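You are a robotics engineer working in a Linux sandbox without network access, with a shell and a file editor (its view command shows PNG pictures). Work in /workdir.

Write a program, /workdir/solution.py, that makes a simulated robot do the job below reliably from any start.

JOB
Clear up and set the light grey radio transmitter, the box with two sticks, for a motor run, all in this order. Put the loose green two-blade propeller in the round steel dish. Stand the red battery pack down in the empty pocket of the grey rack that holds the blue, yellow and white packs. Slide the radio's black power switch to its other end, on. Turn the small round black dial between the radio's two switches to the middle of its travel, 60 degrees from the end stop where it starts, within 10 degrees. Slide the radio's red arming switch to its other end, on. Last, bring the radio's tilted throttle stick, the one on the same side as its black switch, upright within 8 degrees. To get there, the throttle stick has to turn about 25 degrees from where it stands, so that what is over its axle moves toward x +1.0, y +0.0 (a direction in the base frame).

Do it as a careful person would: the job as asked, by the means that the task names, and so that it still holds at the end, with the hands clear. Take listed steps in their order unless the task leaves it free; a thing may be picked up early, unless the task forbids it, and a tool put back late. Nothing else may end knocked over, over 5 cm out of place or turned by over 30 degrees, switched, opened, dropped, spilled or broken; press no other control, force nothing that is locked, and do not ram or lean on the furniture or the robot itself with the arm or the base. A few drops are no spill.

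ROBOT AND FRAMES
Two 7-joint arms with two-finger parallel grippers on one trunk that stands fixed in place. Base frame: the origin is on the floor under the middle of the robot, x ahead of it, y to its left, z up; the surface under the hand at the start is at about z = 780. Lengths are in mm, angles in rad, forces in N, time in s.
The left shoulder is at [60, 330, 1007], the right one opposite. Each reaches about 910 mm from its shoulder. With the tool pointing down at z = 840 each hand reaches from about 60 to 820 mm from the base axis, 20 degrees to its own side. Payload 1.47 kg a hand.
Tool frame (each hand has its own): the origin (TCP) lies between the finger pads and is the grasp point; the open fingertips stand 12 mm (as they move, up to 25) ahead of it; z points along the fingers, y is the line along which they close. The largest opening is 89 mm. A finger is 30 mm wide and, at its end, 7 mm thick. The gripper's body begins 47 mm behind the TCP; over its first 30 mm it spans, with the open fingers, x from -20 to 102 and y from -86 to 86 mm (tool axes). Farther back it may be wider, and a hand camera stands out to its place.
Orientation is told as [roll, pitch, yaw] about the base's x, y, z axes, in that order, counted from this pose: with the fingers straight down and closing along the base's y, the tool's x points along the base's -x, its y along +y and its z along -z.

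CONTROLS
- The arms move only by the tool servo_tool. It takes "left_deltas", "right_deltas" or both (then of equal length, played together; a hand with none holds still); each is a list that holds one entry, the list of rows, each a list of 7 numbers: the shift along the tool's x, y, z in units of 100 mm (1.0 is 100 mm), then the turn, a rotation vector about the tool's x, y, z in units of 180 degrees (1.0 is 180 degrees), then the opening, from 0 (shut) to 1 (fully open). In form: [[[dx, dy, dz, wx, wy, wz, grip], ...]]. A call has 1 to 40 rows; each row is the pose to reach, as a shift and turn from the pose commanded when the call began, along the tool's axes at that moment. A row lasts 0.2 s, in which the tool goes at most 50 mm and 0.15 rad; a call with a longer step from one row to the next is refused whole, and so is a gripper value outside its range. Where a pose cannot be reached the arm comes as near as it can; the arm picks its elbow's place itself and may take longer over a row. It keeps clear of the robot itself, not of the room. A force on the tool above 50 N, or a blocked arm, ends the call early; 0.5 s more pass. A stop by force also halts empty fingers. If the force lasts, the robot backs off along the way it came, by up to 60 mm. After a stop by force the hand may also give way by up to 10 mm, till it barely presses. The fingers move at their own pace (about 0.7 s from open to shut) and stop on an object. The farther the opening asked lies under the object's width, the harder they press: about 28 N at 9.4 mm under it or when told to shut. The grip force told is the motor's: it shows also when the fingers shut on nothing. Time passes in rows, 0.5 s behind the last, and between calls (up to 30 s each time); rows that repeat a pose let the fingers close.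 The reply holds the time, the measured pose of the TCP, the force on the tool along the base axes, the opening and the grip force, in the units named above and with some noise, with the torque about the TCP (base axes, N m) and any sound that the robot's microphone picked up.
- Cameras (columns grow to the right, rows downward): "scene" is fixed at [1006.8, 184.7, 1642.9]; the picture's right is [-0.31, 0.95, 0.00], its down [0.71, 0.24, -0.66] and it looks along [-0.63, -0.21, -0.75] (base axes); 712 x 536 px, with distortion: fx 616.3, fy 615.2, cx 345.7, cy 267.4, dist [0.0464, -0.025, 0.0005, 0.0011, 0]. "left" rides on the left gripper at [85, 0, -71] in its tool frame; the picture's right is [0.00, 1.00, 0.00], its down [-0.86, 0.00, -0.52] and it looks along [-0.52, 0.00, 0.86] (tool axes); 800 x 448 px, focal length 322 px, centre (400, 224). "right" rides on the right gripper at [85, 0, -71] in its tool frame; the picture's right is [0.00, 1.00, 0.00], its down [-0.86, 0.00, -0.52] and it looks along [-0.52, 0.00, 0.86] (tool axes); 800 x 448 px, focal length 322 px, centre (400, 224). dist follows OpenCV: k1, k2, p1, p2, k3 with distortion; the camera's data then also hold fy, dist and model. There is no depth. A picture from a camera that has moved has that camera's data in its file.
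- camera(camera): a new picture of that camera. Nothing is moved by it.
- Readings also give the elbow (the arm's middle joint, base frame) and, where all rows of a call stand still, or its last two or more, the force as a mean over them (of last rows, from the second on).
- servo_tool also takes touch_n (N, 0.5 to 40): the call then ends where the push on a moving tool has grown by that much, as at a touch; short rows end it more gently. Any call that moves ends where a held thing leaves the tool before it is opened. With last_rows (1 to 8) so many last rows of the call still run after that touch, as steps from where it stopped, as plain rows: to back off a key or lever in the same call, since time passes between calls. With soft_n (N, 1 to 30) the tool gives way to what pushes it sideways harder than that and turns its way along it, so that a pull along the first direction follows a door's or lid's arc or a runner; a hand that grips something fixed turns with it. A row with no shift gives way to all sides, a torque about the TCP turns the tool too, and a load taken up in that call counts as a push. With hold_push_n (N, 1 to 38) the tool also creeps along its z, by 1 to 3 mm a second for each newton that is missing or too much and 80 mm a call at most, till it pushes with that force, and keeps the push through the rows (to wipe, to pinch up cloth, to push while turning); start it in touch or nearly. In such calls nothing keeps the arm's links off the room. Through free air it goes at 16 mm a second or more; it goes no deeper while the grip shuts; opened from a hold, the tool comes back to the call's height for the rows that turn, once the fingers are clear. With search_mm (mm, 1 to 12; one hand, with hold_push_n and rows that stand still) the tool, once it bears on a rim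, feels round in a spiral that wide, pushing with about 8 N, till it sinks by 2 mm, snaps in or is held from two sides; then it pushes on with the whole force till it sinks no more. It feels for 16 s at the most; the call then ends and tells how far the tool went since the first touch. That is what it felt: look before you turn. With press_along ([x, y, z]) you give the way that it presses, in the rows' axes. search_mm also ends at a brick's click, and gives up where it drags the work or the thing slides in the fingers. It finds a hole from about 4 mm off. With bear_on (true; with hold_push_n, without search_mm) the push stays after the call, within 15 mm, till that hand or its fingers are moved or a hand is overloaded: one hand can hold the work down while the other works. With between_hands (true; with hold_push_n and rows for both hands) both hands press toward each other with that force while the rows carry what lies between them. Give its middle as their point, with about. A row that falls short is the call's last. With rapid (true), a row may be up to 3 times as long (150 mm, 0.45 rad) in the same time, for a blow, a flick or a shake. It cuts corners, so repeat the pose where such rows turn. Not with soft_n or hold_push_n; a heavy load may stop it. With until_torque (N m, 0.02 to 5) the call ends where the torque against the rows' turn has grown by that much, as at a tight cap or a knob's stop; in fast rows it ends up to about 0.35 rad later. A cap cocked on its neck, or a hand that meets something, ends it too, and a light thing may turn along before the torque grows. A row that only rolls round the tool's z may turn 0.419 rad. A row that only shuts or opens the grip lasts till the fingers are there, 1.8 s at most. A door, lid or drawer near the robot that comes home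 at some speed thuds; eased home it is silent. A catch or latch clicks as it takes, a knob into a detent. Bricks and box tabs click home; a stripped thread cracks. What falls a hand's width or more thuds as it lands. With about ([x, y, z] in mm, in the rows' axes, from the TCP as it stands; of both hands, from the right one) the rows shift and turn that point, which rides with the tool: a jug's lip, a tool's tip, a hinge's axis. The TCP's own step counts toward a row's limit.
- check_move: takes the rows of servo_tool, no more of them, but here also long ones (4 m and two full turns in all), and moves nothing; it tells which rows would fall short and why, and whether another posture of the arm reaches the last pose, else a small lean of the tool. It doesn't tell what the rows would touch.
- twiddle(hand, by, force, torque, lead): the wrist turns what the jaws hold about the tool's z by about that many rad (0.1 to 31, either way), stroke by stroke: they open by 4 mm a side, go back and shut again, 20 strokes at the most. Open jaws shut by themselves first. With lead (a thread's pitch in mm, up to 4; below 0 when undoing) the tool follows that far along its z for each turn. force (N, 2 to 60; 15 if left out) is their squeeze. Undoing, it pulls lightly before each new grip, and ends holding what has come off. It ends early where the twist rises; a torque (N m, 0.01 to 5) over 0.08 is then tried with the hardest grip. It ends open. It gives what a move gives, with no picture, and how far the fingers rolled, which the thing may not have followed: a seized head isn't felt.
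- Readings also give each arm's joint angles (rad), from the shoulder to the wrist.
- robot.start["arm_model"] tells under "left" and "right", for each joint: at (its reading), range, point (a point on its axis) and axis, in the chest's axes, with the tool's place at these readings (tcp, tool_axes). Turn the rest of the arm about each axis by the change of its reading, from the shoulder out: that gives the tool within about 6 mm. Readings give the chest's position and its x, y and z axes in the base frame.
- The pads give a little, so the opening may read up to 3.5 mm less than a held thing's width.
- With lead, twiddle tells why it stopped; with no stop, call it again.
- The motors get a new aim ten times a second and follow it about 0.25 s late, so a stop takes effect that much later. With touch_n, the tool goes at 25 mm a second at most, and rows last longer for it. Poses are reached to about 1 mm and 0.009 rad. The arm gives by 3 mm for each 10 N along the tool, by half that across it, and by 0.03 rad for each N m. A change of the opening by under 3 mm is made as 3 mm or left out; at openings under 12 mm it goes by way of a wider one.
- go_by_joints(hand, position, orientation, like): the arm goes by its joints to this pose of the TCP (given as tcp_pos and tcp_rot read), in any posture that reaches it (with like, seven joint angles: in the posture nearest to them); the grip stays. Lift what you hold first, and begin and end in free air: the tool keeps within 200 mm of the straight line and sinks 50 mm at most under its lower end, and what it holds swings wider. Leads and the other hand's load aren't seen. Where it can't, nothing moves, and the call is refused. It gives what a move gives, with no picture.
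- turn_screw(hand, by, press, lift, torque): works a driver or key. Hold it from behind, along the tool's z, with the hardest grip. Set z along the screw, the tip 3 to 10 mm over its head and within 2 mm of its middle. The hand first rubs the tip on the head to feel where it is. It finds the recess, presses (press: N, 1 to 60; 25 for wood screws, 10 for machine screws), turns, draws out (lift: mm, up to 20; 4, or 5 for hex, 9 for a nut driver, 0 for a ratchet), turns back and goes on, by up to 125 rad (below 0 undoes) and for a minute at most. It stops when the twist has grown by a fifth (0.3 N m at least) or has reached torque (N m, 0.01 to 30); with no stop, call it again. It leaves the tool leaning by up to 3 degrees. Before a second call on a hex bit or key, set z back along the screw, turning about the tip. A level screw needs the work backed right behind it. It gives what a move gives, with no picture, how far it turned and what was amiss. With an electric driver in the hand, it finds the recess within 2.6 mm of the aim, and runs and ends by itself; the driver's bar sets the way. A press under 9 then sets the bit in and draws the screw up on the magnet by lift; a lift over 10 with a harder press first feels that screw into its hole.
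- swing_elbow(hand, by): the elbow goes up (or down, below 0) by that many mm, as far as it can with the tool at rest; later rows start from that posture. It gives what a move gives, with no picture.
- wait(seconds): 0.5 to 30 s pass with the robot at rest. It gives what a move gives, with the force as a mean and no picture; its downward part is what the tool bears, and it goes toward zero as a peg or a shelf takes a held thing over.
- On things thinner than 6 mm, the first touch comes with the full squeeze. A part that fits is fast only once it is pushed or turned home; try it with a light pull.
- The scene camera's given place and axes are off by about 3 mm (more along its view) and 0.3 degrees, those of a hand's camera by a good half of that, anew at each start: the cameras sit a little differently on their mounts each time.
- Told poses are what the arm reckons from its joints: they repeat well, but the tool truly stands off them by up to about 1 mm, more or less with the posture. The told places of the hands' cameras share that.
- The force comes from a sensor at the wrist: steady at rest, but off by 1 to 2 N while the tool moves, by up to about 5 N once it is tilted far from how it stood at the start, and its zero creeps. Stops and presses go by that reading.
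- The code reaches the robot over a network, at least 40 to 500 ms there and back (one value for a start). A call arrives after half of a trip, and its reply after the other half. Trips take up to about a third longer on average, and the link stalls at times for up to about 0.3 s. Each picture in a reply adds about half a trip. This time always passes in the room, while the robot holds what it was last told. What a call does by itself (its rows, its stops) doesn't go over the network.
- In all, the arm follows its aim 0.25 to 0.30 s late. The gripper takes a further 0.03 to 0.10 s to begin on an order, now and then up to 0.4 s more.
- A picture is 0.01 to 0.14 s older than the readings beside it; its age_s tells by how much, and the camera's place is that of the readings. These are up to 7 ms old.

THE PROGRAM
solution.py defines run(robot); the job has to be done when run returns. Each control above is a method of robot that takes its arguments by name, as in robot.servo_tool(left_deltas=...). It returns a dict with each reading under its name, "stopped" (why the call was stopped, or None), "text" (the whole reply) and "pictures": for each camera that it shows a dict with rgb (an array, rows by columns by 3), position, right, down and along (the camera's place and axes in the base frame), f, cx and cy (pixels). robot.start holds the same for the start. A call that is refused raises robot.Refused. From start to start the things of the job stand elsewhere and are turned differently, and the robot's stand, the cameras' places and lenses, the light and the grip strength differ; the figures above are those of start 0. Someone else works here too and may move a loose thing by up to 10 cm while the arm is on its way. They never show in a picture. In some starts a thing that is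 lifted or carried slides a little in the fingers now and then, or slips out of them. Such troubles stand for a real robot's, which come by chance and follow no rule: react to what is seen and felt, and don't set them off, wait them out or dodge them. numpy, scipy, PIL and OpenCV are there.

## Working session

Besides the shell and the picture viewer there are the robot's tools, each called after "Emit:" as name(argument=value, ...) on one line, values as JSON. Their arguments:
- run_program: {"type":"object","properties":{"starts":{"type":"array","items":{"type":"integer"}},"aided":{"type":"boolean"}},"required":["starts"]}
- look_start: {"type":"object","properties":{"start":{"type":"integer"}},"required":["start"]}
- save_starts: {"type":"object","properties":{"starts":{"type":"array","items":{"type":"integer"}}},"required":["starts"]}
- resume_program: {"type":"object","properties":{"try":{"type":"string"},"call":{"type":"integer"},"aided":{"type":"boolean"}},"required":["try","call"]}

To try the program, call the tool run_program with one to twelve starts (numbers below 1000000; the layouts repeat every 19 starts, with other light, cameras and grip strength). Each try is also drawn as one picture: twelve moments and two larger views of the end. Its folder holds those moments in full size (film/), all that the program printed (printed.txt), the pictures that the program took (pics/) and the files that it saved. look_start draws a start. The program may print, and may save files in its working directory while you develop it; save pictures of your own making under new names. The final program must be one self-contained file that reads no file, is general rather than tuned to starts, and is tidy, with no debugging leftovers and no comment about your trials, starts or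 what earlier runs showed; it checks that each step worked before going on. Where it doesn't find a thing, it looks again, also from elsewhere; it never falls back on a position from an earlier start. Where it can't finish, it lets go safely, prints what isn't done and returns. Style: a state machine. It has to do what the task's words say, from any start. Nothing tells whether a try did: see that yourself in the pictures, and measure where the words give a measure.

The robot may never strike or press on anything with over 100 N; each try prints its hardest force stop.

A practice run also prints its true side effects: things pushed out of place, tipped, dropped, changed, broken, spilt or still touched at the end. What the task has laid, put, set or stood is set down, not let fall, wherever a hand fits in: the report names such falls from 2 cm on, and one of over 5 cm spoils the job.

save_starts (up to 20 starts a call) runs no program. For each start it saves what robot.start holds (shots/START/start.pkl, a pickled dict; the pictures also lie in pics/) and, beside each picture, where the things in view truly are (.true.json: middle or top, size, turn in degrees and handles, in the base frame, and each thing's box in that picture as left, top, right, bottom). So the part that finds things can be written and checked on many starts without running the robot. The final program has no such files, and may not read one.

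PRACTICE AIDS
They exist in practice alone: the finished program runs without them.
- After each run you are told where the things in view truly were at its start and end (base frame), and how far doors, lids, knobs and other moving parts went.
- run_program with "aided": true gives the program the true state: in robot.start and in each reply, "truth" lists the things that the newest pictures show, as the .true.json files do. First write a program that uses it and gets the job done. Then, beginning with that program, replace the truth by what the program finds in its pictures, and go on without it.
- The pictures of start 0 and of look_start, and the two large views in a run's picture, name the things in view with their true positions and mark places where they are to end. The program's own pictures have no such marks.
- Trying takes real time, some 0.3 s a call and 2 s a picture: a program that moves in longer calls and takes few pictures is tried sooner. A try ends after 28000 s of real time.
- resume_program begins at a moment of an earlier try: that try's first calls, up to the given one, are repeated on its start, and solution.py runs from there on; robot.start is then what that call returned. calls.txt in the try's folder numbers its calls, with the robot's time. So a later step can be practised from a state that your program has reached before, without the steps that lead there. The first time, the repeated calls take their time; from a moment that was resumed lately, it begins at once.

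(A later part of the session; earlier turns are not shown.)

```bash
cd /workdir && sed -n 420,860p solution.py
```

```text
def plan_view(view, height):
    """The picture spread out over the level at a height: the places, their colours and which of them show."""
    x, y = np.meshgrid(np.arange(120, 980, PLAN_STEP), np.arange(-780, 780, PLAN_STEP), indexing="ij")
    places = np.stack([x, y, np.full_like(x, BENCH_Z + height)], -1)
    return places, *view.read(view.project(places))


def find_spots(view, height, radius, change, near):
    """Places at a height where the picture has a spot of that size and change of tint."""
    places, colours, clear = plan_view(view, height)
    level, clear = (colours @ np.float32(change)) * clear, clear.astype(np.float32)
    inner, outer = (cv2.GaussianBlur(level, (0, 0), size) / (cv2.GaussianBlur(clear, (0, 0), size) + 1e-4)
                    for size in np.array([0.6, 1.6]) * radius / PLAN_STEP)
    response = (inner - outer) * clear * is_around(places, near)
    rows, columns = np.nonzero((response >= cv2.dilate(response, np.ones((9, 9)))) & (response > 0))
    return places[rows, columns, :2][np.argsort(-response[rows, columns])[:14]]


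def settle(view, thing, guesses):
    """The best sighting of a thing near any of these poses."""
    sparse = thing.model[thing.model[:, 9] < 400 / len(thing.model)]
    steps = np.array([1, 1, 2 / np.ptp(thing.model[:, 0])])
    poses, _ = climb(lambda poses: likeness(view, sparse, *on_bench(poses)), guesses, 6 * steps, 8)
    poses, matches = climb(lambda poses: likeness(view, thing.model, *on_bench(poses)), poses[:2], steps, 8)
    return Sighting(thing, poses[0], matches[0])


def is_around(places, near):
    """Which places are close enough to be meant by `near`; all of them, if that is None."""
    return near is None or np.linalg.norm((places - near)[..., :2], axis=-1) < SURROUNDINGS


def search(view, thing, near=None):
    """The best sighting of a thing in a picture: anywhere, or around a place."""
    if thing is DISH:
        return search_dish(view, near)
    yaws = np.arange(40) * TAU / 40
    sparse = thing.model[thing.model[:, 9] < 400 / len(thing.model)]
    guesses = []
    for place, radius, change in thing.spots:
        for rank, spot in enumerate(find_spots(view, place[2], radius, change, near)):
            poses = np.c_[spot - (turned(2, yaws) @ place)[:, :2], yaws]
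            matches = likeness(view, sparse, *on_bench(poses))
            bests = np.flatnonzero((matches >= np.roll(matches, 1)) & (matches >= np.roll(matches, -1)))
            guesses += [(matches[best] + 0.2 / (1 + rank), poses[best]) for best in bests]
    guesses.sort(key=lambda guess: -guess[0])
    return settle(view, thing, [pose for _, pose in guesses[:20]] or [np.zeros(3)])


def follow(view, last):
    """The best sighting close to the last one, by the parts of the thing that should show there."""
    if last.thing is DISH:
        return search_dish(view, last.point())
    _, facing, clear = sample(view, last.thing.model, *on_bench(last.pose[None]))
    part = last.thing.model[(facing & clear)[0]]
    if len(part) < 100:
        return last._replace(match=0.0)
    steps = np.array([1, 1, 1 / 80])
    poses, matches = climb(lambda poses: likeness(view, part, *on_bench(poses)), [last.pose], steps, 12)
    return Sighting(last.thing, poses[0], matches[0])


def circle_votes(view, height, radius):
    """For each place at a height, how much of a circle round it runs along edges in the picture."""
    places, colours, clear = plan_view(view, height)
    colours = cv2.GaussianBlur(colours, (0, 0), 0.6)
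    slope = cv2.Sobel(colours, cv2.CV_32F, 1, 0) + 1j * cv2.Sobel(colours, cv2.CV_32F, 0, 1)
    inside = cv2.erode(np.uint8(clear), np.ones((5, 5)))
    grain = np.sum(slope ** 2, -1) / (np.sum(np.abs(slope) ** 2, -1) + 0.05) * inside
    span = np.arange(-(radius // PLAN_STEP) - 3, radius // PLAN_STEP + 4) * PLAN_STEP
    offset = span + 1j * span[:, None]
    circle = np.exp(2j * np.angle(offset) - ((np.abs(offset) - radius) / 3) ** 2)
    circle /= np.abs(circle).sum()
    votes = sum(cv2.filter2D(np.float32(part(grain)), -1, np.float32(part(circle))) for part in (np.real, np.imag))
    return places, votes


def search_dish(view, near):
    """Steel mirrors what is around it, so the dish is told by the circles of its rim and floor."""
    places, rim = circle_votes(view, DISH_RIM, DISH_RIM_RADIUS)
    votes = (rim + circle_votes(view, DISH_FLOOR, DISH_FLOOR_RADIUS)[1]) * is_around(places, near)
    best = np.unravel_index(votes.argmax(), votes.shape)
    return Sighting(DISH, places[best] * [1, 1, 0], 0.6 * votes[best])


def read_switch(view, radio, side, colour):
    """Where a switch's knob stands along the radio's y."""
    places = side * np.arange(42, 66.1, 0.5)
    origins = np.array([radio.point(SWITCH_X, y) for y in places])
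    matches = likeness(view, switch_model(colour), turned(2, np.full(len(places), radio.yaw)), origins)
    return places[matches.argmax()], matches.max()


def read_dial(view, radio):
    """The angle from the radio's x to the dial's mark."""
    model = dial_model()
    guesses = [radio.pose + [0, 0, angle] for angle in np.radians(np.arange(-75, 76, 15))]
    poses, matches = climb(lambda poses: likeness(view, model, *on_bench(poses)), guesses, [0.5, 0.5, 0.06], 12)
    return poses[0, 2] - radio.yaw, matches[0]


def read_stick(view, radio):
    """The throttle stick's tilt toward the radio's x."""
    tilts = np.radians(np.arange(-32, 32.1, 0.5))
    origins = np.tile(radio.point(*THROTTLE_PIVOT), (len(tilts), 1))
    matches = likeness(view, stick_model(), turned(2, radio.yaw) @ turned(1, tilts), origins)
    return tilts[matches.argmax()], matches.max()


def green_in_dish(view, dish):
    """The area on the dish's floor that is green."""
    places, colours, clear = plan_view(view, DISH_FLOOR + 6)
    redness = colours[clear & (np.linalg.norm(places - dish.point(), axis=-1) < DISH_FLOOR_RADIUS), 1]
    return np.sum(redness < np.median(redness) - 0.17) * PLAN_STEP ** 2


def in_hand(holds):
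    """The turns and origins, in the tool frame, of packs held with these offsets along x and z and turns about y."""
    return turned(1, holds[..., 2]) * [1, -1, -1], holds[..., :2] @ np.eye(3)[::2]


def read_hold(view, tool, last):
    """How the pack sits between the fingers, given how it sat last."""
    model = held_pack_model()

    def rate(holds):
        turns, origins = in_hand(holds)
        slid = np.linalg.norm((holds - last) * [1, 1, 40], axis=1)
        return likeness(view, model, tool.axes @ turns, tool.position + origins @ tool.axes.T) - (slid / 70) ** 2

    guesses = last + corners((0, -8, 8), (0, -6, 8, 16), np.linspace(-0.45, 0.45, 7))
    holds, matches = climb(rate, guesses[np.argsort(-rate(guesses))[:8]], [2, 2, 0.05], 20)
    return holds[0] if matches[0] > 0.45 else last


# ---------------------------------------------------------------------------------- moving a hand

FULL_OPENING, PACK_OPENING, TIGHT_OPENING = 89.0, 62.0, 46.0
HUB_WIDTHS, PACK_WIDTHS = (5, 16), (29, 42)
FINGER_WIDTH, FINGER_THICKNESS = 30.0, 8.0
TURN_STEP = 0.13
CLEARANCE = 12.0
CLUTTER_HEIGHT = 100.0
STANDING_GRIP, LYING_GRIP, SLANT = (0, 0, 22), (-12, 0, 6), np.radians(-55)


class Setback(Exception):
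    """Something went otherwise than planned; the step can be begun again."""


class Pose(NamedTuple):
    """A pose of the tool. At no lean the fingers point down; a lean tips them toward the yaw's heading."""
    position: np.ndarray
    yaw: float
    lean: float

    @property
    def axes(self):
        return turned(2, self.yaw) @ turned(1, -self.lean) * [-1, 1, -1]

    def place(self, points):
        return self.position + points @ self.axes.T

    def raised(self, by):
        return self._replace(position=self.position + UP * by)


def tips_at(point, yaw, lean):
    """The pose that has the shut fingertips over a point, their lowest edge level with it."""
    pose = Pose(point + UP * FINGER_WIDTH / 2 * abs(np.sin(lean)), yaw, lean)
    return pose._replace(position=pose.place(-25 * UP))


def pack_at(foot, yaw, hold):
    """The pose in which a pack, held like this, stands upright on a point."""
    pose = Pose(foot + UP * PACK_SIZE[2] / 2, yaw, hold[2])
    return pose._replace(position=pose.place(-in_hand(hold)[1]))


def hold_at(grip, lean):
    """The hold on a pack gripped at this point from its middle, by a tool that leans so when the pack stands."""
    return np.r_[(turned(1, lean) @ grip)[::2], lean]


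def lying_grip(under, yaw, turn, lean):
    """The pose that grips a pack which lies on a point with its top toward a yaw."""
    return Pose(under + 30 * UP + LYING_GRIP[2] * heading(yaw), yaw + turn, lean)


def pack_corners(hold, margin=0.0):
    turn, origin = in_hand(hold)
    return origin + corners(*[(-half, half) for half in PACK_SIZE / 2 + margin]) @ turn.T


def hand_points(opening):
    """Points on the outside of the fingers, the gripper's body, its camera and the wrist, in the tool frame."""
    finger, knuckle = opening / 2 + 9, opening / 3 + 56
    return np.r_[corners((-15, 0, 15), (-finger, finger), [25]),
                 corners((-17, 17), (-finger - 9, finger + 9), [-5]),
                 corners((-20, 20), (-knuckle, -40, 0, 40, knuckle), (-47, -77)),
                 corners((60, 102), (-25, 0, 25), (-47, -95)),
                 corners((-40, 0, 40), (-55, 0, 55), (-100, -150, -200, -250))]


def crowding(poses, points, obstacles):
    """How far points of the tool frame come into the clearance round the bench's things."""
    placed = np.array([pose.place(points) for pose in poses])
    return max([0.0] + [CLEARANCE - obstacle.gaps(placed).min() for obstacle in obstacles])


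class Hand:
    def __init__(self, robot, side):
        self.robot, self.side, self.reading = robot, side, robot.start
        self.outward = 1 if side == "left" else -1
        self.shoulder = np.add(robot.start["chest position"], robot.start["arm_model"][side]["point"][0])
        self.rest = Pose(at_height(self.shoulder + [270, 0, 0], 320), 0.6 * self.outward, 0.0)
        self.opening = FULL_OPENING
        self.hold = self.posture = None
        self.mount = np.zeros(3)
        self.aim_at_reading()

    def told(self, name):
        return np.array(self.reading[f"{self.side}_{name}"])

    @property
    def pose(self):
        _, pitch, yaw = self.told("tcp_rot")
        return Pose(self.told("tcp_pos"), yaw, -pitch)

    @property
    def holds(self):
        return self.opening == 0 and self.told("grip_width") > 4

    def measured_axes(self):
        return Rotation.from_euler("xyz", self.told("tcp_rot")).as_matrix() * [-1, 1, -1]

    def aim_at_reading(self):
        """`aim` is the pose last asked for; rows count from `origin` and `axes`, the robot's own idea of it."""
        self.aim, self.origin, self.axes = self.pose, self.told("tcp_pos"), self.measured_axes()

    def calibrate(self, picture):
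        shift, quality = mount_error(picture, self.told("grip_width"))
        if quality > 0.5:
            self.mount = shift
        return quality > 0.5

    def picture(self):
        return self.robot.camera(camera=self.side)["pictures"][self.side]

    def look(self, picture=None):
        """A view from the hand's camera, without what the fingers and a held pack hide. Updates the hold."""
        view = View(picture or self.picture(), self.mount)
        bodies = finger_bodies(self.told("grip_width"))
        if self.holds and self.hold is not None:
            self.hold = read_hold(view, self.pose, self.hold)
            bodies.append(np.r_[pack_corners(self.hold, 2), pack_corners(self.hold, 2) - [60, 0, 0]])
        for body in bodies:
            view.hide(self.pose.place(body))
        return view

    def bearing(self, position):
        return np.arctan2(position[1] - self.shoulder[1], position[0] - self.shoulder[0])

    def winding(self, pose):
        """How far the last joint is turned from its stop, which lies where the tool heads away from the shoulder."""
        return (pose.yaw - self.bearing(pose.position)) % TAU

    def strain(self, pose):
        """A cost for a pose that is near the end of the arm's reach or of its last joint, or that leans."""
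        wrist = pose.place(-247 * UP) - self.shoulder
        along = wrist @ pose.axes[:, 2]
        slack = 649 - np.hypot(along, np.linalg.norm(wrist - along * pose.axes[:, 2]) - 76)
        return max(0, 30 - slack) + 60 * max(0, 0.45 - abs(wrap(self.winding(pose)))) + 20 * abs(pose.lean)

    def leg(self, start, goal, step, unwind=False):
        """Poses on the straight way to a goal. With `unwind` the turn doesn't cross the last joint's stop."""
        turn = wrap(goal.yaw - start.yaw)
        if unwind:
            swing = wrap(self.bearing(goal.position) - self.bearing(start.position))
            turn = self.winding(goal) - self.winding(start) + swing
        shift, tip = goal.position - start.position, goal.lean - start.lean
        count = int(max(np.linalg.norm(shift) / step, np.hypot(turn, tip) / TURN_STEP)) + 1
        return [Pose(start.position + shift * part, start.yaw + turn * part, start.lean + tip * part)
                for part in np.arange(1, count + 1) / count]

    def legs(self, stations, step, unwind=False):
        return [pose for start, goal in zip(stations, stations[1:]) for pose in self.leg(start, goal, step, unwind)]

    def route(self, start, goal, obstacles, lowest=CLUTTER_HEIGHT, step=40):
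        """Poses that lead up, across and down to a goal, as low as is clear of obstacles and no lower than `lowest`.

        A tool that leans far makes the way across upright, which keeps the wrist from folding over.
        """
        points = hand_points(self.opening)
        if self.holds and self.hold is not None:
            points = np.r_[points, pack_corners(self.hold)]
        stations = [start, goal]
        if max(abs(start.lean), abs(goal.lean)) > 0.45 and abs(wrap(goal.yaw - start.yaw)) > 0.3:
            stations[1:1] = start._replace(lean=0.0), goal._replace(lean=0.0)
        for height in lowest + np.array([0, 25, 50, 90, 140, 200]):
            lifted = [pose.raised(max(0, BENCH_Z + height - pose.place(points)[:, 2].min())) for pose in stations]
            if crowding(self.legs(lifted, 15, unwind=True), points, obstacles) <= crowding([goal], points, obstacles):
                break
        across = self.legs(lifted, step, unwind=True)
        return self.leg(start, lifted[0], step) + across + self.leg(lifted[-1], goal, step)

    def rows(self, poses):
        rows, turn = [], np.zeros(3)
        for pose in poses:
            shortest = Rotation.from_matrix(self.axes.T @ pose.axes).as_rotvec() / np.pi
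            turn = min(shortest, shortest - 2 * unit(shortest), key=lambda way: np.linalg.norm(way - turn))
            rows.append([*(pose.position - self.origin) @ self.axes / 100, *turn, self.opening / FULL_OPENING])
        return {f"{self.side}_deltas": [np.array(rows).tolist()]}

    def can_follow(self, poses):
        spaced = [poses[index] for index in np.unique(np.linspace(0, len(poses) - 1, 40).astype(int))]
        try:
            return "fall short" not in self.robot.check_move(**self.rows(spaced))["text"]
        except self.robot.Refused:
            return False

    def follow(self, poses, **options):
        """Moves through poses. Returns False after a touch that was asked for; any other stop is a setback."""
        poses = poses + poses[-1:]
        for first in range(0, len(poses), 40):
            part = poses[first:first + 40]
            self.reading = self.robot.servo_tool(**self.rows(part), **options)
            stopped, miss = self.reading["stopped"], self.pose.position - part[-1].position
            if stopped and "as much as was asked" in stopped:
                way = unit(part[-1].position - self.aim.position)
                self.aim = part[-1]._replace(position=part[-1].position + way * (miss @ way))
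                self.origin = self.aim.position
                return False
            if stopped or np.linalg.norm(miss) > 8:
                self.aim_at_reading()
                raise Setback(stopped or f"the {self.side} hand fell short of its aim")
            twist = Rotation.from_matrix(part[-1].axes.T @ self.measured_axes()).as_rotvec()
            self.aim, self.origin = part[-1], part[-1].position + 0.5 * miss
            self.axes = self.aim.axes @ Rotation.from_rotvec(0.3 * twist).as_matrix()
        return True

    def move(self, *goals, step=30, **options):
        return self.follow(self.legs((self.aim, *goals), step), **options)

    def travel(self, goal, obstacles, lowest=CLUTTER_HEIGHT):
        self.follow(self.route(self.aim, goal, obstacles, lowest, step=22 if self.holds else 40))

    def park(self, obstacles):
        """Goes to the rest pose, in the posture that the arm first had there."""
        if self.aim is self.rest:
            return
        try:
            self.travel(self.rest, obstacles)
        except Setback:
            if self.posture is None or self.pose.position[2] < BENCH_Z + 200:
                raise
        if self.posture is None:
            self.posture = self.told("joint angles")
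        if np.abs(self.told("joint angles") - self.posture).max() > 0.8 and not self.holds:
            self.reading = self.robot.go_by_joints(hand=self.side, position=self.rest.position.tolist(),
                                                   orientation=[0, 0, self.rest.yaw], like=self.posture.tolist())
            self.aim_at_reading()
        self.aim = self.rest

    def lower(self, goal):
        """Goes down to a pose that should be free, and stops at any touch."""
        self.move(goal.raised(self.aim.position[2] - goal.position[2]))
        if not self.move(goal, step=4, touch_n=4):
            raise Setback("the hand touched something on its way down")

    def set_down(self, goal, force):
        """Lowers what is held until it is borne. Returns how far above the goal that was."""
        if self.move(goal.raised(8), step=4, touch_n=force):
            self.move(goal.raised(-6), step=1.5, touch_n=force)
        return self.pose.position[2] - goal.position[2]

    def grip(self, opening):
        self.opening = opening
        self.follow([self.aim] * 3)
        return self.told("grip_width")


# ---------------------------------------------------------------------------------- the job

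class State(Enum):
    SURVEY = auto()
    TAKE_PROPELLER = auto()
    LAY_PROPELLER = auto()
    CHECK_DISH = auto()
    TAKE_PACK = auto()
    TAKE_LYING_PACK = auto()
    LAY_PACK_OUT = auto()
    STAND_PACK_UP = auto()
    SEAT_PACK = auto()
    CHECK_RACK = auto()
    CHECK_RADIO = auto()
    SWITCH_POWER = auto()
    TURN_DIAL = auto()
    SWITCH_ARMING = auto()
    RAISE_THROTTLE = auto()
    DONE = auto()


STEPS = ("put the propeller in the dish", "stand the red pack in the rack", "slide the power switch on",
         "turn the dial to the middle", "slide the arming switch on", "bring the throttle stick upright")
RADIO_STATES = (State.SWITCH_POWER, State.TURN_DIAL, State.SWITCH_ARMING, State.RAISE_THROTTLE)
SWITCHES = {State.SWITCH_POWER: (1, BLACK), State.SWITCH_ARMING: (-1, RED)}
MOST_VISITS = {**dict.fromkeys(State, 8), State.TAKE_PACK: 14, State.CHECK_RADIO: 24}
RETRY_AT = {State.TAKE_LYING_PACK: State.TAKE_PACK, **dict.fromkeys(RADIO_STATES, State.CHECK_RADIO)}
EITHER_WAY, ALL_ROUND = (0, np.pi), np.arange(12) * TAU / 12
SMALL_LEANS = (0, 0.1, -0.1, 0.2, -0.2)
LEANS = (*SMALL_LEANS, 0.3, -0.3)


class Job:
    """The state machine. Each state is the method of the same name, and returns the next state."""

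    def __init__(self, robot):
        self.robot = robot
        self.hands = [Hand(robot, side) for side in ("left", "right")]
        self.hand = self.hands[-1]
        self.visits = Counter()
        self.steps_done = self.setbacks = 0
        self.chance = np.random.default_rng(0)
        self.seen = {}
        self.wide_views = []
        self.switch_starts = {}
        self.dial_angle = self.stick_tilt = None

    def run(self):
        state, trouble = State.SURVEY, "it didn't work"
        while state is not State.DONE:
            self.visits[state] += 1
            if self.visits[state] > MOST_VISITS[state]:
                print(f"Stopped at {state.name}: {trouble}. Not done: {'; '.join(STEPS[self.steps_done:])}.")
                break
            try:
                state = getattr(self, state.name.lower())()
            except (Setback, self.robot.Refused) as setback:
                trouble = str(setback)
```

```bash
cd /workdir && sed -n 860,1280p solution.py
```

```text
                trouble = str(setback)
                print(f"{state.name}: {trouble}")
                state = RETRY_AT.get(state, state)
                self.setbacks += 1
                self.attempt(self.back_off)
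        else:
            print("All steps are done.")
        self.attempt(self.let_go)
        self.attempt(self.park)

    def attempt(self, action):
        try:
            action()
        except (Setback, self.robot.Refused) as setback:
            print(f"{action.__name__}: {setback}")

    def back_off(self):
        height = self.hand.aim.position[2] - BENCH_Z
        if height < 130:
            self.hand.move(self.hand.aim.raised(min(130 - height, 25 if self.hand.holds else 90)), step=15)

    def let_go(self):
        """Sets down whatever is still held, on the freest part of the bench nearby."""
        hand = self.hand
        if hand.holds:
            pose = hand.aim._replace(position=at_height(self.free_places(hand.aim.position)[0], 150))
            self.attempt(lambda: hand.travel(pose, self.obstacles()))
            hand.move(hand.aim.raised(BENCH_Z + 20 - hand.aim.position[2]), step=3, touch_n=4)
            hand.grip(hand.told("grip_width") + 25)

    def park(self):
        self.hand.park(self.obstacles())

    # Planning

    def obstacles(self, but=None):
        return [sighting for name, sighting in self.seen.items() if name != but]

    def free_places(self, near):
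        """Places on the open bench, those first that are close to a point and well away from everything else."""
        places = corners(np.arange(360, 490, 30), np.arange(-300, 400, 30), [BENCH_Z + 20])
        room = np.min([np.full(len(places), 130)] + [obstacle.gaps(places) for obstacle in self.obstacles()], 0)
        return places[np.argsort(np.linalg.norm(places - at_height(near, 20), axis=1) - 4 * room)] - 20 * UP

    def choose(self, plan, choices, opening, but=None, roomy=False):
        """Takes the hand and the choice whose plan, a list of poses, is easiest and within reach. Returns the choice.

        After setbacks, plans that are nearly as easy get their turn. With `roomy`, no crowded plan is taken.
        """
        points, obstacles = hand_points(opening), self.obstacles(but)
        options = []
        for choice in choices:
            poses = plan(*choice)
            crowded = sum(crowding([pose], points, obstacles) for pose in poses)
            if roomy and crowded > 0:
                continue
            for hand in [self.hand] if self.hand.holds else self.hands:
                turning = np.abs(np.diff([hand.winding(pose) for pose in [hand.aim] + poses])).sum()
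                distance = np.linalg.norm(poses[0].position - hand.shoulder) / 100
                cost = 3 * crowded + sum(map(hand.strain, poses)) + turning + distance + 3 * (hand is not self.hand)
                options.append((cost + self.chance.uniform(0, min(self.setbacks, 4)), hand, choice, poses))
        for _, hand, choice, poses in sorted(options, key=lambda option: option[0])[:12]:
            if hand is not self.hand:
                self.park()
                self.hand = hand
            routes = [hand.route(start, goal, obstacles, lowest=50) for start, goal in zip([hand.aim] + poses, poses)]
            if hand.can_follow(sum(routes, [])):
                return choice
        if options and not self.hand.holds:
            self.park()
        raise Setback("no hand reaches there")

    # Looking

    def scene_view(self):
        return View(self.robot.camera(camera="scene")["pictures"]["scene"])

    def view_from_above(self, point, height=230):
        aside = 90 if self.hand.holds else 0

        def plan(yaw, lean):
            return [Pose(at_height(point, height) - turned(2, yaw) @ [25, aside, 0], yaw, lean)]

        choice = self.choose(plan, itertools.product(ALL_ROUND, (0, 0.2, -0.2)), FULL_OPENING)
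        self.hand.travel(*plan(*choice), self.obstacles())
        return self.hand.look()

    def likely_places(self, things):
        """Where to look for a thing: where it was last, where wide views suggest, and then all over the bench."""
        if things[0].name in self.seen:
            yield self.seen.pop(things[0].name).middle()
        hints = [search(view, thing) for view in [self.scene_view()] + self.wide_views for thing in things]
        places = np.array([hint.middle() for hint in hints])
        support = (np.linalg.norm(places - places[:, None], axis=-1) < 40) @ [hint.match for hint in hints]
        yield from places[np.argsort(support)[::-1][:5]]
        yield from corners((340, 560), (-400, -130, 130, 400), [BENCH_Z])

    def locate(self, *things):
        """Finds a thing, in any of its forms, with a hand's camera from above."""
        tried = []
        for place in self.likely_places(things):
            if any(np.linalg.norm(place - other) < 50 for other in tried):
                continue
            tried.append(place)
            try:
                view = self.view_from_above(place, 230 + 30 * (len(tried) > 1))
            except Setback:
                continue
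            sightings = [search(view, thing, place) for thing in things if self.may_rest(thing, place, 60)]
            best = max(sightings, key=lambda seen: seen.match * self.may_rest(seen.thing, seen.point(), 8))
            if best.match >= best.thing.sure:
                self.seen[best.thing.name] = best
                return best
        raise Setback(f"the {things[0].name} isn't to be seen")

    def recall(self, thing):
        return self.seen.get(thing.name) or self.locate(thing)

    def may_rest(self, thing, point, margin):
        """Whether a thing has something under it near a point: the bench, or else the rack."""
        return not thing.base or RACK.name in self.seen and self.seen[RACK.name].gaps(point) < margin

    def look_again(self, last, view=None):
        """Where a thing is now, from where the hand is."""
        view = view or self.hand.look()
        seen = follow(view, last)
        if seen.match < last.thing.sure or not seen.is_near(last, 10):
            elsewhere = search(view, last.thing, last.middle())
            if elsewhere.match > max(last.thing.sure, seen.match + 0.03):
                seen = elsewhere
        if seen.match < 0.42:
            raise Setback(f"the {last.thing.name} isn't where it was")
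        self.seen[last.thing.name] = seen
        return seen

    def approach(self, sighting, plan, choices, opening, hover):
        """Hovers over the best plan's first pose until the thing stays put, then goes down. Returns the plan."""
        choices, name = list(choices), sighting.thing.name
        for _ in range(4):
            choice = self.choose(partial(plan, sighting), choices, opening, but=name)
            self.hand.opening = opening
            self.hand.travel(plan(sighting, *choice)[0].raised(hover), self.obstacles())
            last, sighting = sighting, self.look_again(sighting)
            if sighting.is_near(last, 10):
                break
        else:
            raise Setback(f"the {name} keeps moving")
        poses = plan(sighting, *choice)
        self.hand.lower(poses[0])
        if not self.look_again(sighting).is_near(sighting, 7):
            raise Setback(f"the {name} has moved")
        return poses

    def take_hold(self, thing, widths, hold=None):
        """Shuts the fingers, and checks that they stop at a width that the thing has."""
        opening = self.hand.opening
        try:
            if not min(widths) < self.hand.grip(0) < max(widths):
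                raise Setback(f"the fingers missed the {thing.name}")
        except Setback:
            self.hand.grip(opening)
            raise
        self.hand.hold = hold
        del self.seen[thing.name]

    def note_under_hand(self, thing):
        """Notes that a thing has just left the hand, so that it is first looked for here."""
        self.seen[thing.name] = Sighting(thing, np.r_[self.hand.aim.position[:2], self.hand.aim.yaw], 0.0)

    # States

    def survey(self):
        """Calibrates the hands' cameras, and looks over the bench for what must not be knocked."""
        views = [View(self.robot.start["pictures"]["scene"])]
        for hand in self.hands:
            hand.move(hand.aim.raised(max(0, hand.rest.position[2] - hand.aim.position[2])))
            hand.park(self.obstacles())
            picture = hand.picture()
            if not hand.calibrate(picture):
                hand.calibrate(self.robot.start["pictures"][hand.side])
            views.append(hand.look(picture))
        self.wide_views = views[1:]
        for thing in (BOTTLE, RADIO, RACK, PACK):
            best = max((search(view, thing) for view in views), key=lambda sighting: sighting.match)
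            if best.match >= thing.sure:
                self.seen[thing.name] = best
        self.locate(DISH)
        return State.TAKE_PROPELLER

    def take_propeller(self):
        dish = self.recall(DISH)

        def plan(propeller, turn, lean, yaw_at_dish):
            return [tips_at(propeller.point(z=2), propeller.yaw + turn, lean),
                    tips_at(dish.point(z=DISH_RIM + 15), yaw_at_dish, lean)]

        choices = itertools.product(EITHER_WAY, SMALL_LEANS, ALL_ROUND[::2])
        self.approach(self.locate(PROPELLER, PROPELLER_ON_EDGE), plan, choices, opening=40, hover=80)
        self.take_hold(PROPELLER, HUB_WIDTHS)
        return State.LAY_PROPELLER

    def lay_propeller(self):
        hand, lean = self.hand, self.hand.aim.lean
        if not hand.holds:
            self.note_under_hand(PROPELLER)
            return State.CHECK_DISH
        dish = self.recall(DISH)

        def plan(yaw):
            return [tips_at(dish.point(z=DISH_FLOOR + 2), yaw, lean)]

        choice = self.choose(plan, zip(hand.aim.yaw + ALL_ROUND), 12, but=DISH.name)
        hand.travel(plan(*choice)[0].raised(DISH_RIM), self.obstacles(), lowest=DISH_RIM + 15)
        last = self.seen.pop(DISH.name)
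        dish = self.look_again(last)
        if not dish.is_near(last, 10):
            raise Setback("the dish has moved")
        if not -4 < hand.set_down(*plan(*choice), force=3) < 20:
            raise Setback("the propeller didn't reach the dish's floor")
        hand.grip(30)
        return State.CHECK_DISH

    def check_dish(self):
        self.back_off()
        self.hand.grip(FULL_OPENING)
        dish = self.locate(DISH)
        if green_in_dish(self.hand.look(), dish) < 150:
            return State.TAKE_PROPELLER
        self.steps_done = 1
        self.locate(RACK)
        return State.TAKE_PACK

    def take_pack(self):
        rack = self.recall(RACK)
        pack = self.locate(*PACKS_ON_BENCH, *PACKS_ON_RACK)
        if pack.thing is not PACK and pack.thing is not PACK_ON_RIM:
            return State.TAKE_LYING_PACK

        def plan(pack, turn, lean, turn_at_rack):
            return [pack_at(pack.point(z=pack.thing.base), pack.yaw + turn, hold_at(STANDING_GRIP, lean)),
                    pack_at(rack.point(z=POCKET_FLOOR), rack.yaw + turn_at_rack, hold_at(STANDING_GRIP, lean))]

        choices = itertools.product(EITHER_WAY, LEANS, EITHER_WAY)
        pose, _ = self.approach(pack, plan, choices, opening=PACK_OPENING, hover=80)
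        self.take_hold(PACK, PACK_WIDTHS, hold_at(STANDING_GRIP, pose.lean))
        return State.SEAT_PACK

    def take_lying_pack(self):
        """Comes in at a slant past the pack's top end, so as to stand it up; without room for that, from above."""
        pack = self.seen[PACK.name]
        opening = TIGHT_OPENING if pack.thing.base else PACK_OPENING

        def plan(pack, turn, lean):
            return [lying_grip(pack.point(z=pack.thing.base), pack.yaw, turn, lean)]

        try:
            choices = [self.choose(partial(plan, pack), [(0, SLANT)], opening, but=PACK.name, roomy=True)]
        except Setback:
            choices = itertools.product(EITHER_WAY, SMALL_LEANS)
        pose, = self.approach(pack, plan, choices, opening, hover=80)
        way = np.sign(np.cos(pose.yaw - self.seen[PACK.name].yaw))
        self.take_hold(PACK, PACK_WIDTHS, hold_at(np.multiply(LYING_GRIP, (way, 1, 1)), pose.lean + way * TAU / 4))
        return State.STAND_PACK_UP if pose.lean == SLANT else State.LAY_PACK_OUT

    def put_pack_down(self, plan):
        """Sets the held pack down on the open bench by the first pose of the best plan."""
        hand = self.hand
        if hand.holds:
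            places = self.free_places(hand.aim.position)[:40:8]
            goal = plan(*self.choose(plan, itertools.product(places, ALL_ROUND), PACK_OPENING))[0]
            hand.travel(goal.raised(30), self.obstacles(), lowest=30)
            hand.set_down(goal, force=4)
            hand.grip(PACK_OPENING)
            hand.move(hand.aim.raised(80))
        self.note_under_hand(PACK)
        return State.TAKE_PACK

    def lay_pack_out(self):
        """Lays the pack where it can be taken at a slant."""
        turn, lean = np.pi * (self.hand.hold[2] < 0), self.hand.aim.lean

        def plan(place, yaw):
            return [lying_grip(place, yaw, turn, lean), lying_grip(place, yaw, 0, SLANT)]

        return self.put_pack_down(plan)

    def stand_pack_up(self):
        return self.put_pack_down(lambda place, yaw: [pack_at(place, yaw, self.hand.hold)])

    def seat_pack(self):
        hand = self.hand
        if not hand.holds:
            self.note_under_hand(PACK)
            return State.CHECK_RACK
        rack = self.recall(RACK)

        def plan(turn):
            return [pack_at(rack.point(z=POCKET_FLOOR), rack.yaw + turn, hand.hold)]

        choice = self.choose(plan, zip(EITHER_WAY), 38)
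        hand.travel(plan(*choice)[0].raised(RACK_TOP + 16), self.obstacles(), lowest=RACK_TOP + 22)
        for _ in range(3):
            view = hand.look()
            goal, = plan(*choice)
            if np.linalg.norm((goal.position - hand.aim.position)[:2]) < 2 and abs(goal.lean - hand.aim.lean) < 0.04:
                break
            hand.move(goal.raised(RACK_TOP + 10), step=10)
        seen = follow(view, rack)
        if seen.match < 0.55 or not seen.is_near(rack, 5):
            if not self.locate(RACK).is_near(rack, 4):
                raise Setback("the rack has moved")
            hand.travel(goal.raised(RACK_TOP + 10), self.obstacles())
        hand.move(goal.raised(hand.aim.position[2] - goal.position[2]))
        if hand.set_down(goal, force=6) > 8:
            del self.seen[RACK.name]
            raise Setback("the pack didn't go down into the pocket")
        hand.grip(PACK_OPENING)
        return State.CHECK_RACK

    def check_rack(self):
        self.back_off()
        self.hand.grip(FULL_OPENING)
        rack = self.recall(RACK)
        view = self.view_from_above(rack.point(POCKET_PITCH / 2), 190)
        rack = self.look_again(rack, view)
        pack = follow(view, rack._replace(thing=SEATED_PACK))
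        if pack.match < SEATED_PACK.sure or not pack.is_near(rack, 8):
            return State.TAKE_PACK
        self.seen[RACK.name] = rack._replace(thing=RACK._replace(boxes=[((-30, 210), (-31, 31), 78)]))
        self.seen.pop(PACK.name, None)
        self.steps_done = 2
        return State.CHECK_RADIO

    def check_radio(self):
        """Reads the radio's controls from above, and goes on with the first that isn't set."""
        radio = self.recall(RADIO)

        def plan(lean):
            return [Pose(radio.point(-5, 10, 190), radio.yaw, lean)]

        choice = self.choose(plan, zip(LEANS), FULL_OPENING)
        self.back_off()
        self.hand.opening = FULL_OPENING
        self.hand.travel(*plan(*choice), self.obstacles())
        view = self.hand.look()
        last = self.seen.pop(RADIO.name)
        radio = self.look_again(last, view)
        if not radio.is_near(last, 15):
            return State.CHECK_RADIO
        readings = [read_switch(view, radio, *SWITCHES[State.SWITCH_POWER]), read_dial(view, radio),
                    read_switch(view, radio, *SWITCHES[State.SWITCH_ARMING]), read_stick(view, radio)]
        if min(match for _, match in readings) < 0.5:
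            raise Setback("the radio's controls can't be made out")
        (power, _), (self.dial_angle, _), (arming, _), (self.stick_tilt, _) = readings
        are_set = [self.is_slid(State.SWITCH_POWER, power), abs(self.dial_angle) < np.radians(6),
                   self.is_slid(State.SWITCH_ARMING, arming), abs(self.stick_tilt) < np.radians(4.5)]
        first = (are_set + [False]).index(False)
        self.steps_done = 2 + first
        return (*RADIO_STATES, State.DONE)[first]

    def is_slid(self, switch, place):
        """Whether a switch's knob is at the other end from where it was first seen."""
        offset = place - SWITCHES[switch][0] * SWITCH_MIDDLE
        return offset * self.switch_starts.setdefault(switch, np.sign(offset)) < -2.5

    def overshoot(self, state):
        """How much further a control is pushed after pushes that fell short."""
        return 0.7 * min(self.visits[state] - 1, 3)

    def slide(self, switch):
        """Pushes a switch's knob over with the side of the shut fingers."""
        middle, end = SWITCHES[switch][0] * SWITCH_MIDDLE, self.switch_starts[switch]
        pushed_over = FINGER_THICKNESS - self.overshoot(switch)

        def plan(radio, lean):
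            return [tips_at(radio.point(SWITCH_X, middle + end * offset, RADIO_FACE + 5), radio.yaw, lean)
                    for offset in (FINGER_THICKNESS + SWITCH_TRAVEL + 3, pushed_over, FINGER_THICKNESS + 5)]

        _, pushed, clear = self.approach(self.seen[RADIO.name], plan, zip(SMALL_LEANS), opening=0, hover=53)
        self.hand.move(pushed, clear, step=2)
        return State.CHECK_RADIO

    def switch_power(self):
        return self.slide(State.SWITCH_POWER)

    def switch_arming(self):
        return self.slide(State.SWITCH_ARMING)

    def turn_dial(self):
        """Turns the dial between the fingers: from an end stop by half its travel, else by what its mark is off."""
        at_stop = abs(abs(self.dial_angle) - DIAL_STOP) < np.radians(12)
        turn = -np.sign(self.dial_angle) * DIAL_STOP if at_stop else -self.dial_angle

        def plan(radio, yaw, lean):
            return [tips_at(radio.point(z=RADIO_FACE + 5), radio.yaw + yaw + part, lean)
                    for part in np.linspace(0, turn, 4)]

        choices = itertools.product(ALL_ROUND, SMALL_LEANS)
        poses = self.approach(self.seen[RADIO.name], plan, choices, opening=34, hover=53)
        if self.hand.grip(13) > 15:
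            self.hand.move(*poses[1:])
        self.hand.grip(34)
        return State.CHECK_RADIO

    def raise_throttle(self):
        """Pushes the stick's knob with the edge of the shut fingers."""
        side = np.sign(self.stick_tilt)
        upright = FINGER_WIDTH / 2 + STICK_RADIUS - self.overshoot(State.RAISE_THROTTLE)
        start = upright + STICK_LENGTH * abs(np.sin(self.stick_tilt)) + 11

        def plan(radio, lean):
            return [tips_at(radio.point(*THROTTLE_PIVOT + [side * offset, 0, STICK_LENGTH - 12]), radio.yaw, lean)
                    for offset in (start, upright, upright + 9)]

        _, pushed, clear = self.approach(self.seen[RADIO.name], plan, zip(SMALL_LEANS), opening=0, hover=35)
        self.hand.move(pushed, clear, step=2)
        return State.CHECK_RADIO


def run(robot):
    Job(robot).run()
```

Emit:
run_program(starts=[46,47,48,49,51,53,55,57,77,97,117,137], aided=false)

```text
start 46: the program ran to its end; ended at 185 s after 110 calls; force stops 0; side effects: none; picture: runs/020_start46/film.png
truly, at the start (base frame, mm): two-blade test propeller middle [367.0, -312.0, 786.0], turned 162.0 degrees; dish top [592.0, -446.0, 794.0], turned -86.0 degrees; flight pack middle [480.0, 340.0, 816.0], turned 51.0 degrees; first rack pocket top [471.0, 231.0, 786.0], turned -7.0 degrees; radio power switch middle [640.0, 20.0, 828.0], slid to 0.0 (shut 0.0, open 12.0); model dial middle [630.0, -40.0, 830.0], turned to -60.0 degrees (shut -60.0, open 60.0); arming switch middle [640.0, -88.0, 828.0], slid to 0.0 (shut 0.0, open 12.0); throttle stick middle [571.0, 12.0, 846.0], turned to -25.0 degrees (shut -25.0, open 25.0); roll stick middle [584.0, -92.0, 849.0], turned to 0.0 degrees (shut -25.0,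 open 25.0); pitch gimbal middle [584.0, -92.0, 818.0], turned to -0.0 degrees (shut -25.0, open 25.0); flight pack middle [530.0, 224.0, 822.0], turned -7.0 degrees; alcohol spray bottle trigger middle [310.0, -519.0, 960.0], turned to -0.0 degrees (shut 0.0, open 20.0); yaw gimbal middle [584.0, 12.0, 818.0], turned to 0.0 degrees (shut -25.0, open 25.0); flight pack middle [590.0, 216.0, 822.0], turned -7.0 degrees; radio transmitter middle [633.0, -40.0, 804.0], turned -90.0 degrees; battery rack middle [560.0, 220.0, 794.0], turned -7.0 degrees
truly, at the end (base frame, mm): two-blade test propeller middle [589.0, -443.0, 800.0], turned 130.0 degrees; dish top [592.0, -446.0, 794.0], turned -86.0 degrees; flight pack middle [473.0, 231.0, 822.0], turned 173.0 degrees; first rack pocket top [471.0, 231.0, 786.0], turned -7.0 degrees; radio power switch middle [640.0, 8.0, 828.0], slid to 12.0 (shut 0.0, open 12.0); model dial middle [630.0, -40.0, 830.0], turned to 0.0 degrees (shut -60.0, open 60.0); arming switch middle [640.0, -100.0, 828.0], slid to 12.0 (shut 0.0, open 12.0); throttle stick middle [585.0, 12.0, 849.0], turned to 1.5 degrees (shut -25.0, open 25.0); alcohol spray bottle trigger middle [310.0, -519.0, 960.0], turned to -0.0 degrees (shut 0.0, open 20.0); alcohol spray bottle middle [310.0, -550.0, 892.0], turned -90.0 degrees; flight pack middle [530.0, 224.0, 822.0], turned -7.0 degrees; sponge middle [435.0, -540.0, 796.0]; flight pack middle [590.0, 216.0, 822.0], turned -7.0 degrees; battery rack middle [560.0, 220.0, 794.0], turned -7.0 degrees; cell checker middle [600.0, -300.0, 794.0], turned -90.0 degrees; steel parts dish middle [592.0, -446.0, 801.0], turned -86.0 degrees
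truly, parts that move: radio power switch slides from 0 (shut) to 12 (open) mm: 0 at the start, 0 to 12 on the way, 12 at the end; model dial turns from -60 (shut) to 60 (open) degrees: -60 at the start, -60 to 0.1 on the way, 0 at the end; arming switch slides from 0 (shut) to 12 (open) mm: 0 at the start, 0 to 12 on the way, 12 at the end; throttle stick turns from -25 (shut) to 25 (open) degrees: -25 at the start, -25 to 1.5 on the way, 1.5 at the end; roll stick turns from -25 (shut) to 25 (open) degrees: 0 at the start, 0 to 0.1 on the way, 0 at the end; pitch gimbal turns from -25 (shut) to 25 (open) degrees: -0 at the start, -0 to -0 on the way, 0 at the end; alcohol spray bottle trigger turns from 0 (shut) to 20 (open) degrees: -0 at the start, -0 to -0 on the way, -0 at the end; yaw gimbal turns from -25 (shut) to 25 (open) degrees: 0 at the start, 0 to 0.5 on the way, 0.5 at the end
All steps are done.

start 47: the program ran to its end; ended at 214 s after 119 calls; force stops 0; side effects: none; picture: runs/020_start47/film.png
truly, at the start (base frame, mm): two-blade test propeller middle [382.0, -352.0, 786.0], turned 82.0 degrees; dish top [585.0, -500.0, 794.0], turned -90.0 degrees; flight pack middle [292.0, 166.0, 816.0], turned 15.0 degrees; first rack pocket top [655.0, 445.0, 786.0], turned -65.0 degrees; radio power switch middle [640.0, 20.0, 828.0], slid to 0.0 (shut 0.0, open 12.0); model dial middle [630.0, -40.0, 830.0], turned to -60.0 degrees (shut -60.0, open 60.0); arming switch middle [640.0, -88.0, 828.0], slid to 0.0 (shut 0.0, open 12.0); throttle stick middle [571.0, 12.0, 846.0], turned to -25.0 degrees (shut -25.0, open 25.0); yaw gimbal middle [584.0, 12.0, 818.0], turned to 0.0 degrees (shut -25.0, open 25.0); roll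 stick middle [584.0, -92.0, 849.0], turned to 0.0 degrees (shut -25.0, open 25.0); alcohol spray bottle trigger middle [310.0, -519.0, 960.0], turned to -0.0 degrees (shut 0.0, open 20.0); radio transmitter middle [633.0, -40.0, 804.0], turned -90.0 degrees; pitch gimbal middle [584.0, -92.0, 818.0], turned to -0.0 degrees (shut -25.0, open 25.0)
truly, at the end (base frame, mm): two-blade test propeller middle [584.0, -502.0, 800.0], turned 80.0 degrees; dish top [585.0, -500.0, 794.0], turned -90.0 degrees; flight pack middle [654.0, 443.0, 822.0], turned 115.0 degrees; first rack pocket top [655.0, 445.0, 786.0], turned -65.0 degrees; radio power switch middle [640.0, 8.0, 828.0], slid to 12.0 (shut 0.0, open 12.0); model dial middle [630.0, -40.0, 830.0], turned to -0.1 degrees (shut -60.0, open 60.0); arming switch middle [640.0, -100.0, 828.0], slid to 12.0 (shut 0.0, open 12.0); throttle stick middle [583.0, 12.0, 849.0], turned to -0.7 degrees (shut -25.0, open 25.0); alcohol spray bottle trigger middle [310.0, -519.0, 960.0], turned to -0.0 degrees (shut 0.0, open 20.0); alcohol spray bottle middle [310.0, -550.0, 892.0], turned -90.0 degrees; sponge middle [435.0, -540.0, 796.0]; cell checker middle [600.0, -300.0, 794.0], turned -90.0 degrees; roll stick middle [584.0, -92.0, 849.0], turned to 0.0 degrees (shut -25.0, open 25.0); steel parts dish middle [585.0, -500.0, 801.0], turned -90.0 degrees; pitch gimbal middle [584.0, -92.0, 818.0], turned to 0.0 degrees (shut -25.0, open 25.0)
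truly, parts that move: radio power switch slides from 0 (shut) to 12 (open) mm: 0 at the start, 0 to 12 on the way, 12 at the end; model dial turns from -60 (shut) to 60 (open) degrees: -60 at the start, -60 to -0 on the way, -0.1 at the end; arming switch slides from 0 (shut) to 12 (open) mm: 0 at the start, 0 to 12 on the way, 12 at the end; throttle stick turns from -25 (shut) to 25 (open) degrees: -25 at the start, -25 to -0.7 on the way, -0.7 at the end; yaw gimbal turns from -25 (shut) to 25 (open) degrees: 0 at the start, -0.5 to 0 on the way, -0.5 at the end; roll stick turns from -25 (shut) to 25 (open) degrees: 0 at the start, 0 to 0 on the way, 0 at the end; alcohol spray bottle trigger turns from 0 (shut) to 20 (open) degrees: -0 at the start, -0 to -0 on the way, -0 at the end; pitch gimbal turns from -25 (shut) to 25 (open) degrees: -0 at the start, -0 to -0 on the way, 0 at the end
All steps are done.

start 48: the program ran to its end; ended at 233 s after 143 calls; force stops 0; side effects: none; picture: runs/020_start48/film.png
truly, at the start (base frame, mm): two-blade test propeller middle [374.0, -96.0, 786.0], turned -32.0 degrees; dish top [535.0, -550.0, 794.0], turned -90.0 degrees; flight pack middle [395.0, 67.0, 816.0], turned 30.0 degrees; first rack pocket top [506.0, 280.0, 786.0], turned -78.0 degrees; radio power switch middle [590.0, -30.0, 828.0], slid to 0.0 (shut 0.0, open 12.0); model dial middle [580.0, -90.0, 830.0], turned to -60.0 degrees (shut -60.0, open 60.0); arming switch middle [590.0, -138.0, 828.0], slid to 0.0 (shut 0.0, open 12.0); throttle stick middle [521.0, -38.0, 846.0], turned to -25.0 degrees (shut -25.0, open 25.0); flight pack middle [544.0, 104.0, 822.0], turned -78.0 degrees; flight pack middle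 [531.0, 163.0, 822.0], turned -78.0 degrees; flight pack middle [519.0, 221.0, 822.0], turned -78.0 degrees; yaw gimbal middle [534.0, -38.0, 818.0], turned to 0.0 degrees (shut -25.0, open 25.0); battery rack middle [525.0, 192.0, 794.0], turned -78.0 degrees; roll stick middle [534.0, -142.0, 849.0], turned to 0.0 degrees (shut -25.0, open 25.0); radio transmitter middle [583.0, -90.0, 804.0], turned -90.0 degrees; pitch gimbal middle [534.0, -142.0, 818.0], turned to -0.0 degrees (shut -25.0, open 25.0)
truly, at the end (base frame, mm): two-blade test propeller middle [535.0, -551.0, 800.0], turned -93.0 degrees; dish top [535.0, -550.0, 794.0], turned -90.0 degrees; flight pack middle [506.0, 279.0, 822.0], turned 102.0 degrees; radio power switch middle [590.0, -42.0, 828.0], slid to 12.0 (shut 0.0, open 12.0); model dial middle [580.0, -90.0, 830.0], turned to -0.3 degrees (shut -60.0, open 60.0); arming switch middle [590.0, -150.0, 828.0], slid to 12.0 (shut 0.0, open 12.0); throttle stick middle [534.0, -38.0, 849.0], turned to 0.4 degrees (shut -25.0, open 25.0); alcohol spray bottle trigger middle [260.0, -569.0, 960.0], turned to -0.0 degrees (shut 0.0, open 20.0); flight pack middle [519.0, 221.0, 822.0], turned -78.0 degrees; alcohol spray bottle middle [260.0, -600.0, 892.0], turned -90.0 degrees; roll stick middle [534.0, -142.0, 849.0], turned to -0.0 degrees (shut -25.0, open 25.0); cell checker middle [550.0, -350.0, 794.0], turned -90.0 degrees; flight pack middle [531.0, 163.0, 822.0], turned -78.0 degrees; battery rack middle [525.0, 192.0, 794.0], turned -78.0 degrees; pitch gimbal middle [534.0, -142.0, 818.0], turned to 0.0 degrees (shut -25.0, open 25.0); sponge middle [385.0, -590.0, 796.0]
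truly, parts that move: radio power switch slides from 0 (shut) to 12 (open) mm: 0 at the start, 0 to 12 on the way, 12 at the end; model dial turns from -60 (shut) to 60 (open) degrees: -60 at the start, -60 to -0.3 on the way, -0.3 at the end; arming switch slides from 0 (shut) to 12 (open) mm: 0 at the start, 0 to 12 on the way, 12 at the end; throttle stick turns from -25 (shut) to 25 (open) degrees: -25 at the start, -25 to 0.4 on the way, 0.4 at the end; yaw gimbal turns from -25 (shut) to 25 (open) degrees: 0 at the start, -0.2 to 0 on the way, -0.2 at the end; roll stick turns from -25 (shut) to 25 (open) degrees: 0 at the start, 0 to 0 on the way, -0 at the end; pitch gimbal turns from -25 (shut) to 25 (open) degrees: -0 at the start, -0 to -0 on the way, 0 at the end; alcohol spray bottle trigger turns from 0 (shut) to 20 (open) degrees: -0 at the start, -0 to -0 on the way, -0 at the end
SEAT_PACK: stopped in row 8 (left hand): the held thing left the tool; the commanded pose is now the measured one
SEAT_PACK: stopped in row 11 (left hand): the held thing left the tool; the commanded pose is now the measured one
All steps are done.

start 49: the program ran to its end; ended at 209 s after 110 calls; force stops 0; side effects: none; picture: runs/020_start49/film.png
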